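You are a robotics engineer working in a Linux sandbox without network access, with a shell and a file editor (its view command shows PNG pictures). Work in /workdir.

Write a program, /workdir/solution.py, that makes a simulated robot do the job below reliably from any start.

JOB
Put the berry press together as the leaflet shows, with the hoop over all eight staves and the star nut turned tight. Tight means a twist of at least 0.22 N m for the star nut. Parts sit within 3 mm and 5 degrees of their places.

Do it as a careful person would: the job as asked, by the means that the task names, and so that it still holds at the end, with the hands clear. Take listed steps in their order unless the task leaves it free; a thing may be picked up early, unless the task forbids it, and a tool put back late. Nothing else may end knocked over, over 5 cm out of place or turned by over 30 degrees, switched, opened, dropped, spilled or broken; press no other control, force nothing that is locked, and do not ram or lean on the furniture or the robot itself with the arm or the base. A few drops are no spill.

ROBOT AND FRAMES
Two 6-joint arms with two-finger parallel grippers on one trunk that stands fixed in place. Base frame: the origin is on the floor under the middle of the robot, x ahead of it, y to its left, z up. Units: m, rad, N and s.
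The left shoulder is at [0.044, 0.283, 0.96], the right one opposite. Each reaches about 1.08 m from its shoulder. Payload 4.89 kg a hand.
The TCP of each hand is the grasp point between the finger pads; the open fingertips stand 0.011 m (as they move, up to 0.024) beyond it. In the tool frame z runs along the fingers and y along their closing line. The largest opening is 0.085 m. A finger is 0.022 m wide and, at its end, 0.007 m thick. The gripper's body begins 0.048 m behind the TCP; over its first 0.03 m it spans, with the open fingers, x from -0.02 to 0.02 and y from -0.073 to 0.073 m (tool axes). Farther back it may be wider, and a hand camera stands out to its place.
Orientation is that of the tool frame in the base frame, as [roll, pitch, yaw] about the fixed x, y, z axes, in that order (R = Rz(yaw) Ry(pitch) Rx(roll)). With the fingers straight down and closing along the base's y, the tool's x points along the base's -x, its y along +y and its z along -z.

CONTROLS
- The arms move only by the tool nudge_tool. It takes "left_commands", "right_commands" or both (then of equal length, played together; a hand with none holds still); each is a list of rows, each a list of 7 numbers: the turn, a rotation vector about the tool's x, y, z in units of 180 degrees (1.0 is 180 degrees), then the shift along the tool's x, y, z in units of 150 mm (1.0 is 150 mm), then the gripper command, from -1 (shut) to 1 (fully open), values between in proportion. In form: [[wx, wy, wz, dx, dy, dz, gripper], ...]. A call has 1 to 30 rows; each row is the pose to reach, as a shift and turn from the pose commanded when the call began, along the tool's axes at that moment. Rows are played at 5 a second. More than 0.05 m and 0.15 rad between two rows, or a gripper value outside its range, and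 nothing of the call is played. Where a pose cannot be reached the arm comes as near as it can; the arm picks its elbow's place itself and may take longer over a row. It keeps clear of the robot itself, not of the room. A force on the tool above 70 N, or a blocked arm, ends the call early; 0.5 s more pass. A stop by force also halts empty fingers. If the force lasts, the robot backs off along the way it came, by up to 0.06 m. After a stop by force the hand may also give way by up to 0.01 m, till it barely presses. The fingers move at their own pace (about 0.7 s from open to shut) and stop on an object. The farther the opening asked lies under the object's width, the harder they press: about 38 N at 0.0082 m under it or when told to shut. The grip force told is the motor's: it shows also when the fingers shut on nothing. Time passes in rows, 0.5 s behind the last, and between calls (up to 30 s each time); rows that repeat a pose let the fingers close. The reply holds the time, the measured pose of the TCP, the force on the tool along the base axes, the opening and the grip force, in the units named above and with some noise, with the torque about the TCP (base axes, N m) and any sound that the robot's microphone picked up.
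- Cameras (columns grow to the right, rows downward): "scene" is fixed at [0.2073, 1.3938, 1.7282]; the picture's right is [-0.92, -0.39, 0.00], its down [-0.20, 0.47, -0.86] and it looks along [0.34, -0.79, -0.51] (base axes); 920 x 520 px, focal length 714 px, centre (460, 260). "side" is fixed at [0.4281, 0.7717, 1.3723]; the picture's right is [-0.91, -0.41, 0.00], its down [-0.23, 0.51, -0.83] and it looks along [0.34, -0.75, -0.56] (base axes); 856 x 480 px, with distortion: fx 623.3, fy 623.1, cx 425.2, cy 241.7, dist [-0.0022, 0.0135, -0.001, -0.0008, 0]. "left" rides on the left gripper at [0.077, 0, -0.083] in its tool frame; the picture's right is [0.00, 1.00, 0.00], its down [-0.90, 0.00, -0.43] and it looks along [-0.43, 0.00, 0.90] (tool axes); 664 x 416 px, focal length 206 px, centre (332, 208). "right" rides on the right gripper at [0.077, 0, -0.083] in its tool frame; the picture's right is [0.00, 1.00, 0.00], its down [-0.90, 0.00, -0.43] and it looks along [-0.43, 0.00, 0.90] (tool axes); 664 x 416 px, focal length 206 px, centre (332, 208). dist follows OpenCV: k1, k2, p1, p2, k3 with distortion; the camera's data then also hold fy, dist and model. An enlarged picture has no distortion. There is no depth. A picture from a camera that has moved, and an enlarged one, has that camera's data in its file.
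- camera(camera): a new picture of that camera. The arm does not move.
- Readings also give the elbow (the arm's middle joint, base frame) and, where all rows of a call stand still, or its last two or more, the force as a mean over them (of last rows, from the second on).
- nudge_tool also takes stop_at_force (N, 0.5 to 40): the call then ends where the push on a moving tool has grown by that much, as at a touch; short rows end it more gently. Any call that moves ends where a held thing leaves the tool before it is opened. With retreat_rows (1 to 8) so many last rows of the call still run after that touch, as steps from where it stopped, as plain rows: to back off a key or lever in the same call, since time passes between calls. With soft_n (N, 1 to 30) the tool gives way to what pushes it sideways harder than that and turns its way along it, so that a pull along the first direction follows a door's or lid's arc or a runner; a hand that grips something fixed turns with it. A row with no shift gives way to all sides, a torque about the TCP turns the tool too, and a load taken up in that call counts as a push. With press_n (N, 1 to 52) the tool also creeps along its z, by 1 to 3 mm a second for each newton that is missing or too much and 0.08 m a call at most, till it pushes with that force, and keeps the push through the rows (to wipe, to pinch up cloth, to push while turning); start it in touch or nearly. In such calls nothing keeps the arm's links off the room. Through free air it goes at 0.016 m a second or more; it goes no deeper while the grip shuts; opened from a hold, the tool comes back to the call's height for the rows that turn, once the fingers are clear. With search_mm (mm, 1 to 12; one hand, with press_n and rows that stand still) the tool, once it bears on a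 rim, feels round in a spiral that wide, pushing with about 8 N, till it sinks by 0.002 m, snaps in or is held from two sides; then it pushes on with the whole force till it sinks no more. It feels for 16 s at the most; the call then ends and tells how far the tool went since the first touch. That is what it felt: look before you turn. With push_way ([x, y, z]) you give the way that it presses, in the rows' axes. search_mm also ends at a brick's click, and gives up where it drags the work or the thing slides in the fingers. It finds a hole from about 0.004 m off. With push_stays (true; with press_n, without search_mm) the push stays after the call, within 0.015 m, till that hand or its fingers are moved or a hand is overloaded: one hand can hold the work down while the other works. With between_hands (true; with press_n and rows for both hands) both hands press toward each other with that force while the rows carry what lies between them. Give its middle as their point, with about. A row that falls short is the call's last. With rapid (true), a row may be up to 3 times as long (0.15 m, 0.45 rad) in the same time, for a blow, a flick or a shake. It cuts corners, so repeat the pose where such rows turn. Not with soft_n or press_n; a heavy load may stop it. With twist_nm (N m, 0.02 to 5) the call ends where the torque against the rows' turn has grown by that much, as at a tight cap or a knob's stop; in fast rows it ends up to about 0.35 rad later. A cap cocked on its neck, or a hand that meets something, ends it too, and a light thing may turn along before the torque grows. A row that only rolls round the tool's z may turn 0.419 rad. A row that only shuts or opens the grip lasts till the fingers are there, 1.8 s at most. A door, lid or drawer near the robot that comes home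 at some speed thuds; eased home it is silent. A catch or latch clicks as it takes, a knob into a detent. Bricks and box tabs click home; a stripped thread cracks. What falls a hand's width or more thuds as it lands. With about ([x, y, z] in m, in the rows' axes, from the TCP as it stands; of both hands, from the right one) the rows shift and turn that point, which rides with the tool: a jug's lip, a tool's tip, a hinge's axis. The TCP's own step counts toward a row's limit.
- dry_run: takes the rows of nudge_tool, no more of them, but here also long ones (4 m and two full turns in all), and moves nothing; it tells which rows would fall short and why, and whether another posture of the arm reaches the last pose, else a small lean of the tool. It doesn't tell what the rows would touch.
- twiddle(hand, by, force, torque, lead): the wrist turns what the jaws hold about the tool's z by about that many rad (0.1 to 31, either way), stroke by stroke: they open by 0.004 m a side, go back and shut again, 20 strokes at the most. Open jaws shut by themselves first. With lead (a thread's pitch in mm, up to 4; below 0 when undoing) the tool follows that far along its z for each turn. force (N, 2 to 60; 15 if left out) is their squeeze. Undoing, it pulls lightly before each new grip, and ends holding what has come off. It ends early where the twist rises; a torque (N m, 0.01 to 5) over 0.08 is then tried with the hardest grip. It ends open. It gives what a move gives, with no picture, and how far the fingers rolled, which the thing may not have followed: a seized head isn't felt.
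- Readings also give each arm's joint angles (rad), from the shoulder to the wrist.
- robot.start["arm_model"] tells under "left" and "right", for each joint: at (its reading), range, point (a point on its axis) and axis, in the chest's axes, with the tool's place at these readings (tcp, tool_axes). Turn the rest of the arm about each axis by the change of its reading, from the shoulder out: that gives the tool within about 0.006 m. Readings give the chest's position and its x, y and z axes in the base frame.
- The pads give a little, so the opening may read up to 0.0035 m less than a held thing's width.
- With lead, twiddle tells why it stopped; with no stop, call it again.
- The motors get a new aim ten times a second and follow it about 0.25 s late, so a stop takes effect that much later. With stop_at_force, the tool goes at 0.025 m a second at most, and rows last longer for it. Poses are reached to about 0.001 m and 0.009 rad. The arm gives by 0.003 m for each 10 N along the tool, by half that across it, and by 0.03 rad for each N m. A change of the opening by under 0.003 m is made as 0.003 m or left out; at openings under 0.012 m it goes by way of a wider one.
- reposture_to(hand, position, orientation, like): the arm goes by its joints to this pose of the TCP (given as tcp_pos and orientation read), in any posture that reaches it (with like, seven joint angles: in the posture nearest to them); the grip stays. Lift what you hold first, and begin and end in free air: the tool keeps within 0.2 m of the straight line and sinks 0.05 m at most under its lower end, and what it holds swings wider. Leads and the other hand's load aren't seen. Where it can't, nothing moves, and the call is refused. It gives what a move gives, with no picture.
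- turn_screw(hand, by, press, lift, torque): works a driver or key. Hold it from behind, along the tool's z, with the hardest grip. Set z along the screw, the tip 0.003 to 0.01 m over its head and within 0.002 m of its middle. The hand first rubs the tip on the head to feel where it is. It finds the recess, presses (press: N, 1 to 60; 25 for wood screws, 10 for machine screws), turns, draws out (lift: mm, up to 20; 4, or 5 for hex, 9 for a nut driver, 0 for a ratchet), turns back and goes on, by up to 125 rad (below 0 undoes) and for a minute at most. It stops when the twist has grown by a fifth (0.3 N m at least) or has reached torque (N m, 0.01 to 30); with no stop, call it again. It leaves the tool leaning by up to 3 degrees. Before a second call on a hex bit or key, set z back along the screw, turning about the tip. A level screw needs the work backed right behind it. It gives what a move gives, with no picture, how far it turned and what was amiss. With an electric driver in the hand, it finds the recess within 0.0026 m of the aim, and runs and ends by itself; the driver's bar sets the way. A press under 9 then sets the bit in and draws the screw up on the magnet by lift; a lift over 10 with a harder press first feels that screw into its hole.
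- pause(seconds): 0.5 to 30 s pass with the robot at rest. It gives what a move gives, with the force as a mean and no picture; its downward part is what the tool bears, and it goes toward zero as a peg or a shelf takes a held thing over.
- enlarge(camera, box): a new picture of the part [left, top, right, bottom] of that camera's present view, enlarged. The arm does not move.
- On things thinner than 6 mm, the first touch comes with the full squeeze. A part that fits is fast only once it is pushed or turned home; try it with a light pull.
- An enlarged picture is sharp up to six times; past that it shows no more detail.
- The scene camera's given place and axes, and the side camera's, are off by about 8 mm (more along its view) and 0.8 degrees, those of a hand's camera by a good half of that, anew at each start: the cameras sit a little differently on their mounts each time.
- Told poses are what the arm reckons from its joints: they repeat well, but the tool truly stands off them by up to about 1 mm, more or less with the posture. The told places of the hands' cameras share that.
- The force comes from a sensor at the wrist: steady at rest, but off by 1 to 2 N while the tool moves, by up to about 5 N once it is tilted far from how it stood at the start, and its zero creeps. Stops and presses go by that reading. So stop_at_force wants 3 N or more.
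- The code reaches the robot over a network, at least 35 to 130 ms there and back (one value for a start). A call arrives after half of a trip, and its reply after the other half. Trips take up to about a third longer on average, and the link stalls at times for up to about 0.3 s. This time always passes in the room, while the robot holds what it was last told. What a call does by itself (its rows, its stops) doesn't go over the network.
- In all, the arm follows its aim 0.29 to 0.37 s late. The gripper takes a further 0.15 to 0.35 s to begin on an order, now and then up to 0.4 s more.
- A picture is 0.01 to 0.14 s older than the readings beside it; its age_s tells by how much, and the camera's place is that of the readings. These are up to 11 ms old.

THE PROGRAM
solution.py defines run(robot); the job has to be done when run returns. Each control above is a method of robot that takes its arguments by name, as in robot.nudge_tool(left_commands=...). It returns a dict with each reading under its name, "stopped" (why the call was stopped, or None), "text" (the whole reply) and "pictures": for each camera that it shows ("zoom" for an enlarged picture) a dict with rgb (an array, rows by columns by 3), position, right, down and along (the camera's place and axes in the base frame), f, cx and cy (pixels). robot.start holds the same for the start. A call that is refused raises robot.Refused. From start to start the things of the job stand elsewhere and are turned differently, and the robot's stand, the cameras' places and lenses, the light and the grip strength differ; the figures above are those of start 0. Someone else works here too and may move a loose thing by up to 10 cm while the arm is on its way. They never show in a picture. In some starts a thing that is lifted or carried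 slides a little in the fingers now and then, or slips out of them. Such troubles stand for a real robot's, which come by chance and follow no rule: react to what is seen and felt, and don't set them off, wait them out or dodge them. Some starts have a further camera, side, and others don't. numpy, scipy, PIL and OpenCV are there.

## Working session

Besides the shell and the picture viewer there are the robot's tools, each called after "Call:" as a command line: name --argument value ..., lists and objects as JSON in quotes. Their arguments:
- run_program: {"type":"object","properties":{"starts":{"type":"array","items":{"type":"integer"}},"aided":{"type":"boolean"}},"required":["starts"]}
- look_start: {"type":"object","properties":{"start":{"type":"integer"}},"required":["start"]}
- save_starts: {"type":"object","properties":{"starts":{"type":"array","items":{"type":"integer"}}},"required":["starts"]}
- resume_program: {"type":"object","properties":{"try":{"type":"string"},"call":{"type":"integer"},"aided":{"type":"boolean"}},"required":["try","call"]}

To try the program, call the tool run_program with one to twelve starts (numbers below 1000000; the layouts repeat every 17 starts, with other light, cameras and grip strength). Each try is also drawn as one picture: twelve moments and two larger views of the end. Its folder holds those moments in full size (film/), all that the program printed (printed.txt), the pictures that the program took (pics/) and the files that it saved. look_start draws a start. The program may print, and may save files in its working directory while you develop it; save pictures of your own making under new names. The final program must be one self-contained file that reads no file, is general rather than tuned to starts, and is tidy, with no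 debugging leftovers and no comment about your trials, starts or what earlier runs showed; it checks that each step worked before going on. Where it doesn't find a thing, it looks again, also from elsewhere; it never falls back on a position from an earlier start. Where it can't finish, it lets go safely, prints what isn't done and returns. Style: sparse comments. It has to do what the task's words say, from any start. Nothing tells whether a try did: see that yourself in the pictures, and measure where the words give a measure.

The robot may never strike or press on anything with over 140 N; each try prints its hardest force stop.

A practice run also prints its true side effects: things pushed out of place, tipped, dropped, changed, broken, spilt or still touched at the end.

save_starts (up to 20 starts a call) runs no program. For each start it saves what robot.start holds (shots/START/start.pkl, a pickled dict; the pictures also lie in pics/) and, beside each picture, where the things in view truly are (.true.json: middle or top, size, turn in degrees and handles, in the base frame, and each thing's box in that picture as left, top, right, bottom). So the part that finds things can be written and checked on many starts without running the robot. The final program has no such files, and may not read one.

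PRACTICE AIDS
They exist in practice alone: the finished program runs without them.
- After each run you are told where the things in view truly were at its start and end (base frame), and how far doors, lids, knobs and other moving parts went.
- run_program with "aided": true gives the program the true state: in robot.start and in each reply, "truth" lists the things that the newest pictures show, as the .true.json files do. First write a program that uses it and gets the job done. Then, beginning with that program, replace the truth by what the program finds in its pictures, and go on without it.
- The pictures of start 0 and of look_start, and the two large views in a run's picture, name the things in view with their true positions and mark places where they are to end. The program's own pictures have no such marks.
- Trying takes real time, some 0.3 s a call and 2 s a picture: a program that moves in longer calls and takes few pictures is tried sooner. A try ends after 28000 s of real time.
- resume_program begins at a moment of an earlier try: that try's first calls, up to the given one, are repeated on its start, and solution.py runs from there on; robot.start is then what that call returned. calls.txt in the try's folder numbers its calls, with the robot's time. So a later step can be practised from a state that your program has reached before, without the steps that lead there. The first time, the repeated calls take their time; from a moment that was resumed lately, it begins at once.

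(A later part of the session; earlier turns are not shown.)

Call:
run_program --starts '[0,1,3,4,6,9]' --aided true

```text
start 0: the program ran to its end; ended at 511 s after 244 calls; force stops 0; side effects: none; picture: runs/018_start0/film.png
truly, at the start (base frame, m): oak stave middle [0.667, 0.29, 0.79], turned -90.0 degrees; oak stave middle [0.713, 0.29, 0.79], turned -90.0 degrees; oak stave middle [0.759, 0.29, 0.79], turned -90.0 degrees; oak stave middle [0.805, 0.29, 0.79], turned -90.0 degrees; oak stave middle [0.667, 0.22, 0.79], turned -90.0 degrees; oak stave middle [0.713, 0.22, 0.79], turned -90.0 degrees; oak stave middle [0.759, 0.22, 0.79], turned -90.0 degrees; oak stave middle [0.805, 0.22, 0.79], turned -90.0 degrees; drain plate middle [0.584, 0.129, 0.751], turned 10.0 degrees; basket hoop middle [0.857, -0.194, 0.75], turned -98.0 degrees; pressing plate middle [0.903, 0.385, 0.771], turned -136.0 degrees; oak block middle [0.669, -0.128, 0.75], turned 21.0 degrees; oak block middle [0.665, -0.426, 0.75], turned 178.0 degrees; thrust collar middle [0.764, -0.408, 0.748], turned 79.0 degrees; star nut middle [0.652, -0.251, 0.752], turned -138.0 degrees; press pan middle [0.755, 0.05, 0.839], turned -90.0 degrees
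truly, at the end (base frame, m): oak stave middle [0.667, 0.342, 0.772], turned 90.0 degrees; oak stave middle [0.805, 0.011, 0.825], turned 45.0 degrees; oak stave middle [0.766, -0.005, 0.825], turned 0.0 degrees; oak stave middle [0.805, 0.09, 0.825], turned -45.0 degrees; oak stave middle [0.766, 0.106, 0.825], turned 0.0 degrees; oak stave middle [0.726, 0.09, 0.825], turned 45.0 degrees; oak stave middle [0.727, 0.011, 0.825], turned -45.0 degrees; oak stave middle [0.69, -0.049, 0.744], turned -28.0 degrees; drain plate middle [0.648, 0.108, 0.751], turned 2.0 degrees; basket hoop middle [0.764, 0.052, 0.864], turned -79.0 degrees; pressing plate middle [0.903, 0.385, 0.771], turned -136.0 degrees; oak block middle [0.669, -0.128, 0.75], turned 21.0 degrees; oak block middle [0.665, -0.426, 0.75], turned 178.0 degrees; thrust collar middle [0.764, -0.408, 0.748], turned 79.0 degrees; star nut middle [0.652, -0.251, 0.752], turned -138.0 degrees; press pan middle [0.755, 0.05, 0.839], turned -90.0 degrees
the drain plate slipped out of the fingers; trying again
0 drain plate [21, 22, 23, 24] from [-3.6, 1.6, 23.1] to [-11.8, 5.8, 1.1]
the oak stave slipped out of the fingers; trying again
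1 oak stave [29, 30, 31, 32] from [-9.8, 23.1, 8.8] to [-9.9, 29.2, 3.2]
the oak stave slipped out of the fingers; trying again
2 oak stave [36, 37, 38, 39] from [4.0, 4.0, 6.2] to [4.0, 4.0, 8.5]
the oak stave would not go down to its seat; trying again
the oak stave would not go down to its seat; trying again
6 no hand can bring the oak stave to its place
8 no hand can bring the oak stave to its place
the hoop slipped out of the fingers; trying again
3 hoop [68, 69, 70, 71] from [0.0, 0.1, 17.6] to [-0.2, 0.2, 12.3]
10 no hand can bring the pressing plate to its place
11 no hand can bring the oak block to its place
12 no hand can bring the oak block to its place
13 no hand can bring the thrust collar to its place
14 no hand can bring the star nut to its place

start 1: the program ran to its end; ended at 481 s after 277 calls; force stops 0; side effects: none; picture: runs/018_start1/film.png
truly, at the start (base frame, m): oak stave middle [0.617, 0.29, 0.79], turned -90.0 degrees; oak stave middle [0.663, 0.29, 0.79], turned -90.0 degrees; oak stave middle [0.709, 0.29, 0.79], turned -90.0 degrees; oak stave middle [0.755, 0.29, 0.79], turned -90.0 degrees; oak stave middle [0.617, 0.22, 0.79], turned -90.0 degrees; oak stave middle [0.663, 0.22, 0.79], turned -90.0 degrees; oak stave middle [0.709, 0.22, 0.79], turned -90.0 degrees; oak stave middle [0.755, 0.22, 0.79], turned -90.0 degrees; drain plate middle [0.668, 0.477, 0.751], turned -107.0 degrees; basket hoop middle [0.731, -0.212, 0.75], turned -17.0 degrees; pressing plate middle [0.928, 0.319, 0.771], turned -71.0 degrees; oak block middle [0.558, -0.292, 0.75], turned 95.0 degrees; oak block middle [0.541, -0.102, 0.75], turned 96.0 degrees; thrust collar middle [0.619, -0.37, 0.748], turned -83.0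 degrees; star nut middle [0.69, -0.4, 0.752], turned -104.0 degrees; press pan middle [0.705, 0.05, 0.839], turned -90.0 degrees
truly, at the end (base frame, m): oak stave middle [0.755, 0.011, 0.825], turned 45.0 degrees; oak stave middle [0.773, 0.05, 0.825], turned -90.0 degrees; oak stave middle [0.685, 0.136, 0.749], turned 100.0 degrees; oak stave middle [0.716, -0.006, 0.825], turned 0.0 degrees; oak stave middle [0.716, 0.106, 0.825], turned 0.0 degrees; oak stave middle [0.677, 0.089, 0.825], turned 45.0 degrees; oak stave middle [0.681, 0.161, 0.75], turned 98.0 degrees; oak stave middle [0.642, 0.203, 0.76], turned 179.0 degrees; drain plate middle [0.716, 0.049, 0.791], turned -109.0 degrees; basket hoop middle [0.717, 0.051, 0.864], turned 5.0 degrees; pressing plate middle [0.752, 0.092, 0.905], turned -83.0 degrees; oak block middle [0.558, -0.292, 0.75], turned 95.0 degrees; oak block middle [0.541, -0.102, 0.75], turned 96.0 degrees; thrust collar middle [0.619, -0.37, 0.748], turned -83.0 degrees; star nut middle [0.69, -0.4, 0.752], turned -104.0 degrees
the drain plate slipped out of the fingers; trying again
0 drain plate [21, 22, 23, 24] from [-3.0, 27.1, 23.1] to [-3.8, 33.7, 1.0]
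the oak stave slipped out of the fingers; trying again
1 oak stave [40, 41, 42, 43] from [3.4, 12.3, 10.7] to [-3.2, 8.7, 1.0]
the oak stave slipped out of the fingers; trying again
2 oak stave [51, 52, 53, 54] from [-4.7, -1.7, 8.5] to [-3.5, 11.2, 1.0]
the oak stave slipped out of the fingers; trying again
3 oak stave [59, 60, 61, 62] from [-3.1, 10.4, 7.0] to [-7.3, 15.3, 2.1]
the hoop slipped out of the fingers; trying again
4 hoop [66, 67, 68, 69] from [1.7, -26.3, 15.1] to [2.2, -27.0, 1.1]
the pressing plate slipped out of the fingers; trying again
5 pressing plate [78, 79, 80, 81] from [0.0, 0.0, 23.1] to [3.6, 4.2, 16.4]
11 no hand can bring the oak block to its place
12 no hand can bring the oak block to its place
13 no hand can bring the thrust collar to its place
14 no hand can bring the star nut to its place

start 3: the program ran to its end; ended at 790 s after 421 calls; force stops 0; side effects: press nut was dropped, not set down; press ram was dropped, not set down; press drain was dropped, not set down; picture: runs/018_start3/film.png
truly, at the start (base frame, m): oak stave middle [0.567, 0.39, 0.79], turned -90.0 degrees; oak stave middle [0.613, 0.39, 0.79], turned -90.0 degrees; oak stave middle [0.659, 0.39, 0.79], turned -90.0 degrees; oak stave middle [0.705, 0.39, 0.79], turned -90.0 degrees; oak stave middle [0.567, 0.32, 0.79], turned -90.0 degrees; oak stave middle [0.613, 0.32, 0.79], turned -90.0 degrees; oak stave middle [0.659, 0.32, 0.79], turned -90.0 degrees; oak stave middle [0.705, 0.32, 0.79], turned -90.0 degrees; drain plate middle [0.539, 0.524, 0.751], turned -37.0 degrees; basket hoop middle [0.698, -0.096, 0.75], turned 145.0 degrees; pressing plate middle [0.706, 0.583, 0.771], turned 18.0 degrees; oak block middle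 [0.481, -0.17, 0.75], turned -97.0 degrees; oak block middle [0.522, -0.357, 0.75], turned 127.0 degrees; thrust collar middle [0.679, -0.232, 0.748], turned -93.0 degrees; star nut middle [0.682, -0.328, 0.752], turned 71.0 degrees; press pan middle [0.655, 0.15, 0.839], turned -90.0 degrees
truly, at the end (base frame, m): oak stave middle [0.567, 0.39, 0.79], turned -90.0 degrees; oak stave middle [0.666, 0.094, 0.825], turned 0.0 degrees; oak stave middle [0.722, 0.15, 0.825], turned -90.0 degrees; oak stave middle [0.599, 0.532, 0.744], turned 18.0 degrees; oak stave middle [0.683, 0.258, 0.776], turned 177.0 degrees; oak stave middle [0.669, 0.195, 0.814], turned 178.0 degrees; oak stave middle [0.626, 0.189, 0.825], turned 45.0 degrees; oak stave middle [0.626, 0.11, 0.825], turned -45.0 degrees; drain plate middle [0.666, 0.15, 0.791], turned -93.0 degrees; basket hoop middle [0.731, -0.192, 0.758], turned 142.0 degrees; pressing plate middle [0.666, 0.15, 0.871], turned -34.0 degrees; oak block middle [0.666, 0.151, 0.912], turned -62.0 degrees; oak block middle [0.6, -0.1, 0.75], turned 177.0 degrees; thrust collar middle [0.679, -0.232, 0.748], turned -93.0 degrees; star nut middle [1.068, -0.296, 0.752], turned 151.0 degrees; leaflet middle [1.0, 0.106, 0.873], turned -75.0 degrees
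the drain plate slipped out of the fingers; trying again
0 drain plate [21, 22, 23, 24] from [-11.4, 33.7, 23.2] to [-12.5, 37.3, 1.1]
the oak stave slipped out of the fingers; trying again
1 oak stave [32, 33, 34, 35] from [4.4, 16.6, 12.1] to [-6.7, 38.2, 0.4]
the oak stave slipped out of the fingers; trying again
2 oak stave [40, 41, 42, 43] from [-9.9, 23.9, 3.5] to [-9.9, 24.0, 5.1]
the left arm stopped on its way; trying again
the fingers missed the oak stave; trying again
the fingers missed the oak stave; trying again
the oak stave was no longer where it had been seen; trying again
the oak stave was no longer where it had been seen; trying again
the oak stave was no longer where it had been seen; trying again
the oak stave was no longer where it had been seen; trying again
8 the oak stave could not be put in its place
the hoop slipped out of the fingers; trying again
3 hoop [70, 71, 72, 73] from [3.3, -24.7, 23.1] to [6.5, -34.2, 1.9]
the pressing plate slipped out of the fingers; trying again
4 pressing plate [77, 78, 79, 80] from [2.6, 27.5, 23.1] to [3.4, 34.3, 3.2]
the pressing plate slipped out of the fingers; trying again
5 pressing plate [84, 85, 86, 87] from [2.7, 26.7, 23.1] to [3.1, 37.1, 3.2]
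the oak block slipped out of the fingers; trying again
6 oak block [100, 101, 102, 103] from [-18.5, -32.0, 23.1] to [-18.9, -31.5, 1.0]
the oak block slipped out of the fingers; trying again
7 oak block [116, 117, 118, 119] from [-5.1, -18.1, 23.0] to [-0.0, 0.1, 17.2]
13 no hand can bring the thrust collar to its place
the star nut slipped out of the fingers; trying again
8 star nut [125, 126, 127, 128] from [1.6, -43.1, 23.1] to [40.2, -44.6, 1.2]
the star nut was no longer where it had been seen; trying again
the star nut was no longer where it had been seen; trying again
the star nut was no longer where it had been seen; trying again
the star nut was no longer where it had been seen; trying again
14 the star nut could not be put in its place

start 4: the program ran to its end; ended at 299 s after 154 calls; force stops 0; side effects: none; picture: runs/018_start4/film.png
truly, at the start (base frame, m): oak stave middle [0.617, 0.24, 0.79], turned -90.0 degrees; oak stave middle [0.663, 0.24, 0.79], turned -90.0 degrees; oak stave middle [0.709, 0.24, 0.79], turned -90.0 degrees; oak stave middle [0.755, 0.24, 0.79], turned -90.0 degrees; oak stave middle [0.617, 0.17, 0.79], turned -90.0 degrees; oak stave middle [0.663, 0.17, 0.79], turned -90.0 degrees; oak stave middle [0.709, 0.17, 0.79], turned -90.0 degrees; oak stave middle [0.755, 0.17, 0.79], turned -90.0 degrees; drain plate middle [0.601, 0.373, 0.751], turned -44.0 degrees; basket hoop middle [0.774, -0.221, 0.75], turned 99.0 degrees; pressing plate middle [0.79, 0.356, 0.771], turned 86.0 degrees; oak block middle [0.54, -0.04, 0.75], turned 60.0 degrees; oak block middle [0.546, -0.235, 0.75], turned 98.0 degrees; thrust collar middle [0.621, -0.13, 0.748], turned 168.0 degrees; star nut middle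 [0.639, -0.34, 0.752], turned 143.0 degrees; press pan middle [0.705, 0.0, 0.839], turned -90.0 degrees
truly, at the end (base frame, m): oak stave middle [0.617, 0.24, 0.79], turned -90.0 degrees; oak stave middle [0.66, 0.24, 0.79], turned -90.0 degrees; oak stave middle [0.756, 0.04, 0.825], turned -45.0 degrees; oak stave middle [0.755, -0.04, 0.825], turned 45.0 degrees; oak stave middle [0.662, 0.102, 0.774], turned -147.0 degrees; oak stave middle [0.716, -0.056, 0.825], turned 180.0 degrees; oak stave middle [0.685, -0.018, 0.835], turned 141.0 degrees; oak stave middle [0.772, 0.0, 0.825], turned -90.0 degrees; drain plate middle [0.679, 0.24, 0.792], turned -88.0 degrees; basket hoop middle [0.774, -0.221, 0.75], turned 99.0 degrees; pressing plate middle [0.79, 0.356, 0.771], turned 86.0 degrees; oak block middle [0.54, -0.04, 0.75], turned 60.0 degrees; oak block middle [0.546, -0.235, 0.75], turned 98.0 degrees; thrust collar middle [0.621, -0.13, 0.748], turned 168.0 degrees; star nut middle [0.639, -0.34, 0.752], turned 143.0 degrees; press pan middle [0.705, 0.0, 0.839], turned -90.0 degrees
the drain plate slipped out of the fingers; trying again
0 drain plate [21, 22, 23, 24] from [-4.5, 15.0, 23.2] to [-6.7, 22.1, 10.6]
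the oak stave slipped out of the fingers; trying again
1 oak stave [38, 39, 40, 41] from [-4.3, 8.9, 7.3] to [-5.4, 10.9, 4.6]
the left arm stopped on its way; trying again
the oak stave was no longer where it had been seen; trying again
the fingers missed the oak stave; trying again
the way to the oak stave was blocked; trying again
6 the oak stave could not be put in its place
the way to the oak stave was blocked; trying again
the way to the oak stave was blocked; trying again
the way to the oak stave was blocked; trying again
the way to the oak stave was blocked; trying again
7 the oak stave could not be put in its place
the way to the oak stave was blocked; trying again
the way to the oak stave was blocked; trying again
the way to the oak stave was blocked; trying again
the way to the oak stave was blocked; trying again
8 the oak stave could not be put in its place
9 the left hand cannot get out of the way
10 the left hand cannot get out of the way
11 the left hand cannot get out of the way
12 the left hand cannot get out of the way
13 the left hand cannot get out of the way
14 the left hand cannot get out of the way

start 6: the program ran to its end; ended at 433 s after 244 calls; force stops 0; side effects: none; picture: runs/018_start6/film.png
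truly, at the start (base frame, m): oak stave middle [0.717, 0.34, 0.79], turned -90.0 degrees; oak stave middle [0.763, 0.34, 0.79], turned -90.0 degrees; oak stave middle [0.809, 0.34, 0.79], turned -90.0 degrees; oak stave middle [0.855, 0.34, 0.79], turned -90.0 degrees; oak stave middle [0.717, 0.27, 0.79], turned -90.0 degrees; oak stave middle [0.763, 0.27, 0.79], turned -90.0 degrees; oak stave middle [0.809, 0.27, 0.79], turned -90.0 degrees; oak stave middle [0.855, 0.27, 0.79], turned -90.0 degrees; drain plate middle [0.763, 0.505, 0.751], turned -176.0 degrees; basket hoop middle [0.755, -0.098, 0.75], turned -79.0 degrees; pressing plate middle [0.953, 0.399, 0.771], turned -1.0 degrees; oak block middle [0.647, 0.055, 0.75], turned 145.0 degrees; oak block middle [0.668, -0.303, 0.75], turned -34.0 degrees; thrust collar middle [0.658, -0.227, 0.748], turned -110.0 degrees; star nut middle [0.962, -0.38, 0.752], turned 173.0 degrees; press pan middle [0.805, 0.1, 0.839], turned -90.0 degrees
truly, at the end (base frame, m): oak stave middle [0.647, 0.281, 0.744], turned -50.0 degrees; oak stave middle [0.816, 0.044, 0.825], turned 0.0 degrees; oak stave middle [0.856, 0.14, 0.825], turned -45.0 degrees; oak stave middle [0.872, 0.1, 0.825], turned -90.0 degrees; oak stave middle [0.816, 0.157, 0.825], turned 0.0 degrees; oak stave middle [0.738, 0.302, 0.76], turned 0.0 degrees; oak stave middle [0.703, 0.164, 0.744], turned 114.0 degrees; oak stave middle [0.76, 0.1, 0.825], turned -90.0 degrees; drain plate middle [0.816, 0.1, 0.791], turned 148.0 degrees; basket hoop middle [0.815, 0.108, 0.871], turned -68.0 degrees; pressing plate middle [0.953, 0.399, 0.771], turned -1.0 degrees; oak block middle [0.647, 0.055, 0.75], turned 145.0 degrees; oak block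 middle [0.668, -0.303, 0.75], turned -34.0 degrees; thrust collar middle [0.658, -0.227, 0.748], turned -110.0 degrees; star nut middle [0.962, -0.38, 0.752], turned 173.0 degrees
the drain plate slipped out of the fingers; trying again
0 drain plate [21, 22, 23, 24] from [-5.3, 40.6, 14.0] to [-5.1, 40.7, 1.0]
the oak stave slipped out of the fingers; trying again
1 oak stave [32, 33, 34, 35] from [-14.9, 20.1, 10.4] to [-13.4, 20.9, 4.5]
the oak stave slipped out of the fingers; trying again
2 oak stave [49, 50, 51, 52] from [-6.1, 8.8, 7.6] to [-16.9, 18.0, 0.4]
the oak stave slipped out of the fingers; trying again
3 oak stave [54, 55, 56, 57] from [-4.7, 6.6, 7.4] to [-7.8, 20.1, 2.0]
the hoop slipped out of the fingers; trying again
4 hoop [66, 67, 68, 69] from [-0.0, 0.0, 12.8] to [-0.1, 0.8, 13.0]
10 no hand can bring the pressing plate to its place
11 no hand can bring the oak block to its place
12 no hand can bring the oak block to its place
13 no hand can bring the thrust collar to its place
14 no hand can bring the star nut to its place

start 9: the program ran to its end; ended at 433 s after 254 calls; force stops 0; side effects: none; picture: runs/018_start9/film.png
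truly, at the start (base frame, m): oak stave middle [0.467, 0.19, 0.79], turned -90.0 degrees; oak stave middle [0.513, 0.19, 0.79], turned -90.0 degrees; oak stave middle [0.559, 0.19, 0.79], turned -90.0 degrees; oak stave middle [0.605, 0.19, 0.79], turned -90.0 degrees; oak stave middle [0.467, 0.12, 0.79], turned -90.0 degrees; oak stave middle [0.513, 0.12, 0.79], turned -90.0 degrees; oak stave middle [0.559, 0.12, 0.79], turned -90.0 degrees; oak stave middle [0.605, 0.12, 0.79], turned -90.0 degrees; drain plate middle [0.468, 0.389, 0.751], turned -51.0 degrees; basket hoop middle [0.51, -0.251, 0.75], turned -107.0 degrees; pressing plate middle [0.681, 0.277, 0.771], turned -96.0 degrees; oak block middle [0.376, -0.417, 0.75], turned 34.0 degrees; oak block middle [0.372, -0.243, 0.75], turned -34.0 degrees; thrust collar middle [0.458, -0.417, 0.748], turned -73.0 degrees; star nut middle [0.641, -0.388, 0.752], turned 90.0 degrees; press pan middle [0.555, -0.05, 0.839], turned -90.0 degrees
truly, at the end (base frame, m): oak stave middle [0.621, -0.05, 0.825], turned -90.0 degrees; oak stave middle [0.7, 0.0, 0.744], turned 28.0 degrees; oak stave middle [0.566, -0.104, 0.825], turned 0.0 degrees; oak stave middle [0.606, -0.01, 0.825], turned -45.0 degrees; oak stave middle [0.566, 0.007, 0.825], turned 0.0 degrees; oak stave middle [0.453, 0.022, 0.744], turned -148.0 degrees; oak stave middle [0.476, 0.066, 0.749], turned 73.0 degrees; oak stave middle [0.511, -0.05, 0.825], turned -90.0 degrees; drain plate middle [0.567, -0.05, 0.791], turned -142.0 degrees; basket hoop middle [0.567, -0.046, 0.864], turned -87.0 degrees; pressing plate middle [0.588, 0.003, 0.928], turned -135.0 degrees; oak block middle [0.376, -0.417, 0.75], turned 34.0 degrees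; oak block middle [0.372, -0.243, 0.75], turned -34.0 degrees; thrust collar middle [0.458, -0.417, 0.748], turned -73.0 degrees; star nut middle [0.641, -0.388, 0.752], turned 90.0 degrees; leaflet middle [0.858, -0.13, 0.873], turned -106.0 degrees
the drain plate slipped out of the fingers; trying again
0 drain plate [21, 22, 23, 24] from [-9.8, 43.9, 23.1] to [-9.8, 43.9, 1.2]
the oak stave slipped out of the fingers; trying again
1 oak stave [32, 33, 34, 35] from [-1.0, 0.3, 24.8] to [13.6, 5.1, 0.3]
the oak stave slipped out of the fingers; trying again
2 oak stave [49, 50, 51, 52] from [-6.4, 1.2, 7.5] to [-11.2, 7.3, 0.3]
the oak stave slipped out of the fingers; trying again
3 oak stave [54, 55, 56, 57] from [-4.5, 7.5, 7.4] to [-8.9, 11.7, 0.8]
the hoop slipped out of the fingers; trying again
4 hoop [64, 65, 66, 67] from [-0.0, 0.0, 21.1] to [0.1, 0.4, 12.3]
the pressing plate slipped out of the fingers; trying again
5 pressing plate [71, 72, 73, 74] from [0.1, -0.0, 23.1] to [2.4, 5.4, 18.7]
11 no hand can bring the oak block to its place
12 no hand can bring the oak block to its place
13 no hand can bring the thrust collar to its place
14 no hand can bring the star nut to its place
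```

```bash
cd /workdir && ls && wc -l src/* dev/* && cat src/1_geo.py src/2_hand.py
```

```text
dev
fit0.py
kin.py
lay.py
lib0.py
mk.sh
mont.py
pics
res.sh
runs
shots
solution.py
src
start0
t1.py
tr.sh
  165 src/1_geo.py
  205 src/2_hand.py
  214 src/3_vision.py
  217 src/4_parts.py
  189 src/5_cell.py
  250 src/6_job.py
   15 dev/dropper.py
   19 dev/dry.py
   16 dev/moves.py
   27 dev/off.py
   16 dev/summ.py
   13 dev/t_a.py
    9 dev/t_b.py
   26 dev/t_c.py
   47 dev/t_data.py
   16 dev/t_full.py
   13 dev/t_survey.py
  100 dev/wrap.py
 1557 total
"""Assemble the berry press in the leaflet's order.

The hand cameras find the parts by colour and size, and measure them by fitting
edge models. The hands lean, so that the spindle passes beside the gripper and
every part can be carried down to its seat.
"""
import itertools
from collections import namedtuple

import cv2
import numpy as np
from scipy.spatial.transform import Rotation

MM = 1e-3
DEG = np.pi / 180
UP = np.array([0.0, 0.0, 1.0])
DOWN_AXES = np.diag([-1.0, 1.0, -1.0])
OPEN = 0.085
NO_LOAD = np.zeros((0, 4))


class Trouble(Exception):
    """A step cannot be done."""


class Mishap(Trouble):
    """A step went wrong in a way that another try may mend."""


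class Lost(Mishap):
    """A part has to be searched for."""

    def __init__(self, thing, why):
        super().__init__(f'the {thing.kind.name} {why}')
        self.thing = thing


# ------------------------------------------------------------------ geometry

def turn(vector):
    return Rotation.from_rotvec(vector).as_matrix()


def rotvec(matrix):
    return Rotation.from_matrix(matrix).as_rotvec()


def wrap(angle, period=2 * np.pi):
    return (angle + period / 2) % period - period / 2


def heading(angle):
    return np.array([np.cos(angle), np.sin(angle), 0.0])


def norm(vector):
    return float(np.linalg.norm(vector))


class Frame:
    """A rigid pose: origin p and axes R."""

    def __init__(self, p, R=np.eye(3)):
        self.p, self.R = np.array(p, float), np.array(R, float)

    def __mul__(self, other):
        return Frame(self.out(other.p), self.R @ other.R)

    def inverse(self):
        return Frame(-self.p @ self.R, self.R.T)

    def out(self, points):
        return np.asarray(points) @ self.R.T + self.p

    def into(self, points):
        return (np.asarray(points) - self.p) @ self.R

    def moved(self, shift):
        return Frame(self.p + shift, self.R)

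    def turned(self, vector, about):
        R = turn(vector)
        return Frame(about + R @ (self.p - about), R @ self.R)

    @property
    def yaw(self):
        return float(np.arctan2(self.R[1, 0], self.R[0, 0]))

    @property
    def tilt(self):
        return float(np.arccos(np.clip(self.R[2, 2], -1, 1)))


def upright(p, yaw=0.0):
    return Frame(p, turn(UP * yaw))


def tool_axes(yaw, lean, roll=0.0):
    """Fingers down, then leant to point towards yaw, with the camera on the low side."""
    angles = np.stack(np.broadcast_arrays(yaw, -np.asarray(lean), roll), -1)
    return Rotation.from_euler('ZYX', angles).as_matrix() @ DOWN_AXES


# ------------------------------------------------------------------ the gripper

CAMERA = Frame([0.077, 0, -0.083], Rotation.from_matrix(
    [[0, -0.9023, -0.4311], [1, 0, 0], [0, -0.4311, 0.9023]]).as_matrix())


def fingertip(width):
    """How far the fingertips stand beyond the TCP at this opening."""
    return np.sqrt(0.057 ** 2 - (width / 2 - 0.006) ** 2) - 0.0332


def pinch(point, yaw, lean, width):
    """The tool pose that has the point between the pads, 10 mm from their tips."""
    R = tool_axes(yaw, lean)
    return Frame(point - R[:, 2] * (fingertip(width) - 0.010), R)


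def gripper_boxes(width):
    """Boxes (low corner, high corner) that hide things from the hand's own camera."""
    y, z = width / 2, fingertip(width)
    half = [([-0.012, y + 0.001, z - 0.04], [0.012, y + 0.0085, z + 0.001]),
            ([-0.009, y + 0.001, z - 0.04], [0.009, y + 0.016, z - 0.005]),
            ([-0.02, y - 0.002, z - 0.065], [0.02, y + 0.04, z - 0.033]),
            ([-0.021, 0, -0.11], [0.021, 0.078, z - 0.06])]
    mirror = [([a[0], -b[1], a[2]], [b[0], -a[1], b[2]]) for a, b in half]
    return np.array(half + mirror)


def gripper_balls(width):
    """Balls (x, y, z, radius) that make up the hand, in the tool frame."""
    y, z = width / 2, fingertip(width)
    balls = [(0, 0, d, 0.042) for d in (-0.125, -0.16, -0.2)]
    balls += [(0, 0, -0.2422, 0.06), (0.08, 0, -0.1, 0.022), (0.055, 0, -0.115, 0.012),
              (-0.045, 0, -0.097, 0.018), (-0.045, 0, -0.117, 0.018), (0, 0, -0.07, 0.022)]
    for side in (-1, 1):
        for x in (-0.005, 0.005):
            balls += [(x, side * (y + 0.006), z - d, 0.007) for d in (0.006, 0.017, 0.028)]
        elbow = np.array([0, side * (y + 0.024), z - 0.053])
        knuckle = np.array([0, side * 0.06, -0.078])
        balls += [(*(elbow + (knuckle - elbow) * t), 0.016) for t in (0, 0.5, 1)]
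        balls += [(0, side * (y + 0.008), z - 0.048, 0.018), (0, side * 0.028, -0.075, 0.022)]
    return np.array(balls)


# ------------------------------------------------------------------ obstacles

Block = namedtuple('Block', 'x y top radius half_x half_y yaw bore', defaults=(0.0, 0.0, 0.0, 0.0))


def clearance(balls, blocks):
    """The least gap between balls (..., n, 4) and upright blocks with round corners."""
    gap = np.full(balls.shape[:-1], 1.0)
    for b in blocks:
        dx, dy = balls[..., 0] - b.x, balls[..., 1] - b.y
        c, s = np.cos(b.yaw), np.sin(b.yaw)
        flat = np.hypot(np.maximum(abs(c * dx + s * dy) - b.half_x, 0),
                        np.maximum(abs(c * dy - s * dx) - b.half_y, 0))
        flat = np.maximum(np.maximum(flat - b.radius, b.bore - flat), 0)
        gap = np.minimum(gap, np.hypot(flat, np.maximum(balls[..., 2] - b.top, 0)))
    return (gap - balls[..., 3]).min(-1)


# ------------------------------------------------------------------ the arms

class Hand:
    """One arm. A waypoint is (x, y, z, yaw, lean, roll), see tool_axes."""

    REACH = 0.8172

    def __init__(self, robot, name):
        self.robot, self.name = robot, name
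        self.side = 1 if name == 'left' else -1
        start = robot.start
        self.base = np.add(start['chest position'], start['arm_model'][name]['point'][0])
        picture = start['pictures'][name]
        self.focal, self.centre = picture['f'], np.array([picture['cx'], picture['cy']])
        self.size = np.array(picture['rgb'].shape[1::-1])
        self.mount, self.teal = CAMERA, (-0.34, 0.0, 4.8)
        self.held, self.grip = None, None
        self.read(start)
        self.aim, self.opening = self.tool, min(self.width, OPEN)
        self.dice = np.random.default_rng(0)

    def read(self, reply):
        value = lambda key: np.array(reply[f'{self.name}_{key}'], float)
        self.tool = Frame(value('tcp_pos'), Rotation.from_euler('xyz', value('orientation')).as_matrix())
        self.force, self.torque = value('force'), value('ft_torque')
        self.width, self.squeeze = float(value('grip_width')), float(value('gripper_force'))
        self.stopped, self.reply = reply['stopped'], reply

    @property
    def load(self):
        """Balls that make up the held part, in the tool frame."""
        if self.held is None:
            return NO_LOAD
        balls = self.held.kind.balls
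        return np.c_[self.grip.out(balls[:, :3]), balls[:, 3]]

    def check_held(self):
        if self.held and self.width < self.held.kind.width - 0.005:
            thing, self.held = self.held, None
            thing.frame = self.tool * self.grip
            raise Lost(thing, 'slipped out of the fingers')

    def bearing(self, point):
        """The way in which the arm points when it reaches for the point."""
        d = np.asarray(point)[:2] - self.base[:2]
        return float(np.arctan2(d[1], d[0]) + self.side * np.arcsin(min(0.134 / norm(d), 1)))

    def waypoint(self, frame):
        yaw, pitch, roll = Rotation.from_matrix(frame.R @ DOWN_AXES).as_euler('ZYX')
        way = self.bearing(frame.out([0, 0, -0.2422]))
        return np.r_[frame.p, way + wrap(yaw - way), -pitch, roll]

    def posture(self, points):
        """For waypoints: spare reach (below 0 if out of bounds), tool axes, balls of the arm."""
        R = tool_axes(*points[:, 3:].T)
        wrist = points[:, :3] - 0.2422 * R[:, :, 2] - self.base
        far = np.maximum(np.hypot(wrist[:, 0], wrist[:, 1]), 0.135)
        way = np.arctan2(wrist[:, 1], wrist[:, 0]) + self.side * np.arcsin(0.134 / far)
        ahead = np.c_[np.cos(way), np.sin(way), 0 * way]
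        across = np.cross(UP, ahead)
        link = np.cross(R[:, :, 2], across)
        bend = np.linalg.norm(link, axis=1)
        link /= bend[:, None]
        joint = wrist - 0.0997 * link
        out, up = (joint * ahead).sum(1), joint[:, 2]
        span = np.hypot(out, up)
        spin = np.arctan2((link * R[:, :, 1]).sum(1), -(link * R[:, :, 0]).sum(1))
        within = ((abs(spin) < 168 * DEG) & (abs(points[:, 3] - way + spin) < np.pi)
                  & (bend > 0.4) & (out > 0.2) & (span > 0.26))
        rise = np.arctan2(up, out) + np.arccos(np.clip((span ** 2 + 0.0268) / (0.85 * span), -1, 1))
        elbow = 0.425 * (np.cos(rise)[:, None] * ahead + np.sin(rise)[:, None] * UP)
        end = joint + self.side * 0.134 * across
        centres = [wrist, joint, (joint + end) / 2, end] + [end + (elbow - end) * t for t in (0.2, 0.4, 0.6)]
        balls = np.stack(centres, 1) + self.base
        balls = np.concatenate([balls, np.full(balls.shape[:2] + (1,), 0.062)], 2)
        return np.where(within, self.REACH - span, -1.0), R, balls

    def room(self, points, blocks, width=None, load=None):
        """For waypoints: spare reach and the gap to the blocks."""
        spare, R, arm = self.posture(points)
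        own = np.vstack([gripper_balls(max(self.width, self.opening) if width is None else width),
                         self.load if load is None else load])
        centres = np.einsum('nij,kj->nki', R, own[:, :3]) + points[:, None, :3]
        balls = np.concatenate([centres, np.broadcast_to(own[:, 3:], centres.shape[:2] + (1,))], 2)
        return spare, clearance(np.concatenate([balls, arm], 1), blocks)

    def leeway(self, frames, blocks=(), width=None, load=None):
        """The least spare reach and gap on the straight ways through these poses."""
        points = np.array([self.waypoint(f) for f in frames])
        points[:, 3] = np.unwrap(points[:, 3])
        spare, gap = self.room(np.vstack([points[:1], subdivide(points, 0.01, 0.1)]), blocks, width, load)
        return spare.min(), gap.min()

    def route(self, goal, blocks):
        """Waypoints to the goal that stay in reach and clear of the blocks, or None."""
        a, b = self.waypoint(self.aim), self.waypoint(goal)
        spares, gaps = self.room(np.array([a, b]), blocks)
        if spares[1] < 0.002:
            return None

        def advance(p, q):
            """The free part of the straight way from p to q, and whether that is all of it."""
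            points = subdivide([p, q], 0.008, 0.06)
            spare, gap = self.room(points, blocks)
            margin = np.min([least - 0.001 + 0.2 * np.linalg.norm(points[:, :3] - end[:3], axis=1)
                             for end, least in zip((a, b), gaps)], 0)
            free = (spare >= min(0.004, spares.min() - 1e-4)) & (gap >= np.minimum(margin, 0.015))
            return points[:np.r_[free, False].argmin()], free.all()

        for lift in (None, 0.0, 0.02, 0.05, 0.1):
            vias = [] if lift is None else [np.r_[q[:2], max(a[2], b[2]) + lift, q[3:]] for q in (a, b)]
            if all(advance(p, q)[1] for p, q in zip([a, *vias], [*vias, b])):
                return np.array([*vias, b])
        path = self.explore(a, b, advance)
        return path and np.array(self.shorten(path, advance)[1:])

    def explore(self, a, b, advance):
        """Grow random trees from both ends till they meet."""
        def grow(tree, goal):
            path = min(tree, key=lambda path: norm((path[-1] - goal) * np.repeat([1, 0.06], 3)))
            points, whole = advance(path[-1], goal)
            if len(points):
                path = path + [points[-1 if whole else len(points) * 3 // 4]]
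                tree.append(path)
            return path, whole

        trees = [[a]], [[b]]
        for k in range(1200):
            via = a + (b - a) * self.dice.uniform(-0.3, 1.3, 2).clip(0, 1).repeat(3)
            via[:3] += self.dice.uniform(0.03, 0.3) * (self.dice.normal(0, 0.35, 3) + self.dice.uniform(0, 0.7) * UP
                                                      - self.dice.uniform(0, 0.7) * heading(self.bearing(via)))
            near, _ = grow(trees[k % 2], via)
            far, joined = grow(trees[1 - k % 2], near[-1])
            if joined:
                return (near + far[-2::-1])[::1 - 2 * (k % 2)]
        return None

    def shorten(self, path, advance):
        for _ in range(80):
            ends = np.sort(self.dice.uniform(0, len(path) - 1, 2))
            (i, p), (j, q) = [(int(t), path[int(t)] + (path[int(t) + 1] - path[int(t)]) * (t % 1)) for t in ends]
            if i < j and advance(p, q)[1]:
                path = path[:i + 1] + [p, q] + path[j + 1:]
        short, i = [path[0]], 0
        while i < len(path) - 1:
            i = next((j for j in range(len(path) - 1, i + 1, -1) if advance(path[i], path[j])[1]), i + 1)
            short.append(path[i])
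        return short

    def send(self, frames, **options):
        rows = [[*(rotvec(self.aim.R.T @ f.R) / np.pi).tolist(), *(self.aim.into(f.p) / 0.15).tolist(),
                 2 * float(self.opening) / OPEN - 1] for f in frames]
        self.read(self.robot.nudge_tool(**{self.name + '_commands': rows}, **options))
        miss = frames[-1].inverse() * self.tool
        error = max(norm(miss.p), 0.1 * norm(rotvec(miss.R)))
        # Rows count from the commanded pose, which stops and presses change: let the readings correct it.
        trust = 1.0 if self.stopped or error > 0.0013 else 0.3 if norm(frames[-1].p - self.aim.p) > 0.03 else 0.0
        self.aim = frames[-1] * Frame(trust * miss.p, turn(trust * rotvec(miss.R)))
        return not self.stopped and error < 0.008

    def follow(self, path, step=0.04, swing=0.12, **options):
        """Go through the waypoints; False if the arm stopped on the way."""
        points = [self.waypoint(self.aim)]
        for corner in path:
            if abs(corner - points[-1]).max() > 1e-6 or len(path) == 1:
                points += [*subdivide([points[-1], corner], step, swing), corner]
        frames = [Frame(q[:3], tool_axes(*q[3:])) for q in points[1:]]
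        calls = np.array_split(np.arange(len(frames)), -(-len(frames) // min(30, int(2.9 / swing))))
        return all(self.send([frames[k] for k in rows], **options) for rows in calls)

    def line(self, goal, step=0.02, **options):
        return self.follow([self.waypoint(goal)], step, **options)

    def shift(self, vector, step=0.02, **options):
        return self.line(self.aim.moved(vector), step, **options)

    def jaws(self, opening):
        self.opening = min(opening, OPEN)
        self.send([self.aim] * 5)

    def rest(self, seconds=0.6):
        """Take steady readings."""
        self.read(self.robot.pause(seconds=seconds))

    def look(self, around=None):
        """A picture; enlarged to the given points, if there are any."""
        if around is None:
            return View(self.robot.camera(camera=self.name)['pictures'][self.name], self)
        q, size = (self.tool * self.mount).into(around), self.size
        uv = q[:, :2] / np.maximum(q[:, 2:], 0.02) * self.focal + self.centre
        low, high = uv.min(0).clip(0, size), uv.max(0).clip(0, size)
        half = size * np.clip(((high - low + 16) / size).max(), 0.2, 0.95) / 2
        middle = ((low + high) / 2).clip(half, size - half)
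        box = [int(v) for v in np.r_[middle - half, middle + half]]
        return View(self.robot.enlarge(camera=self.name, box=box)['pictures']['zoom'], self)


def subdivide(points, step, swing):
    out = []
        count = max(1, int(np.ceil(max(norm(b[:3] - a[:3]) / step, abs(b[3:] - a[3:]).sum() / swing))))
        out += [a + (b - a) * (k + 1) / count for k in range(count)]
    return np.array(out or points)
```

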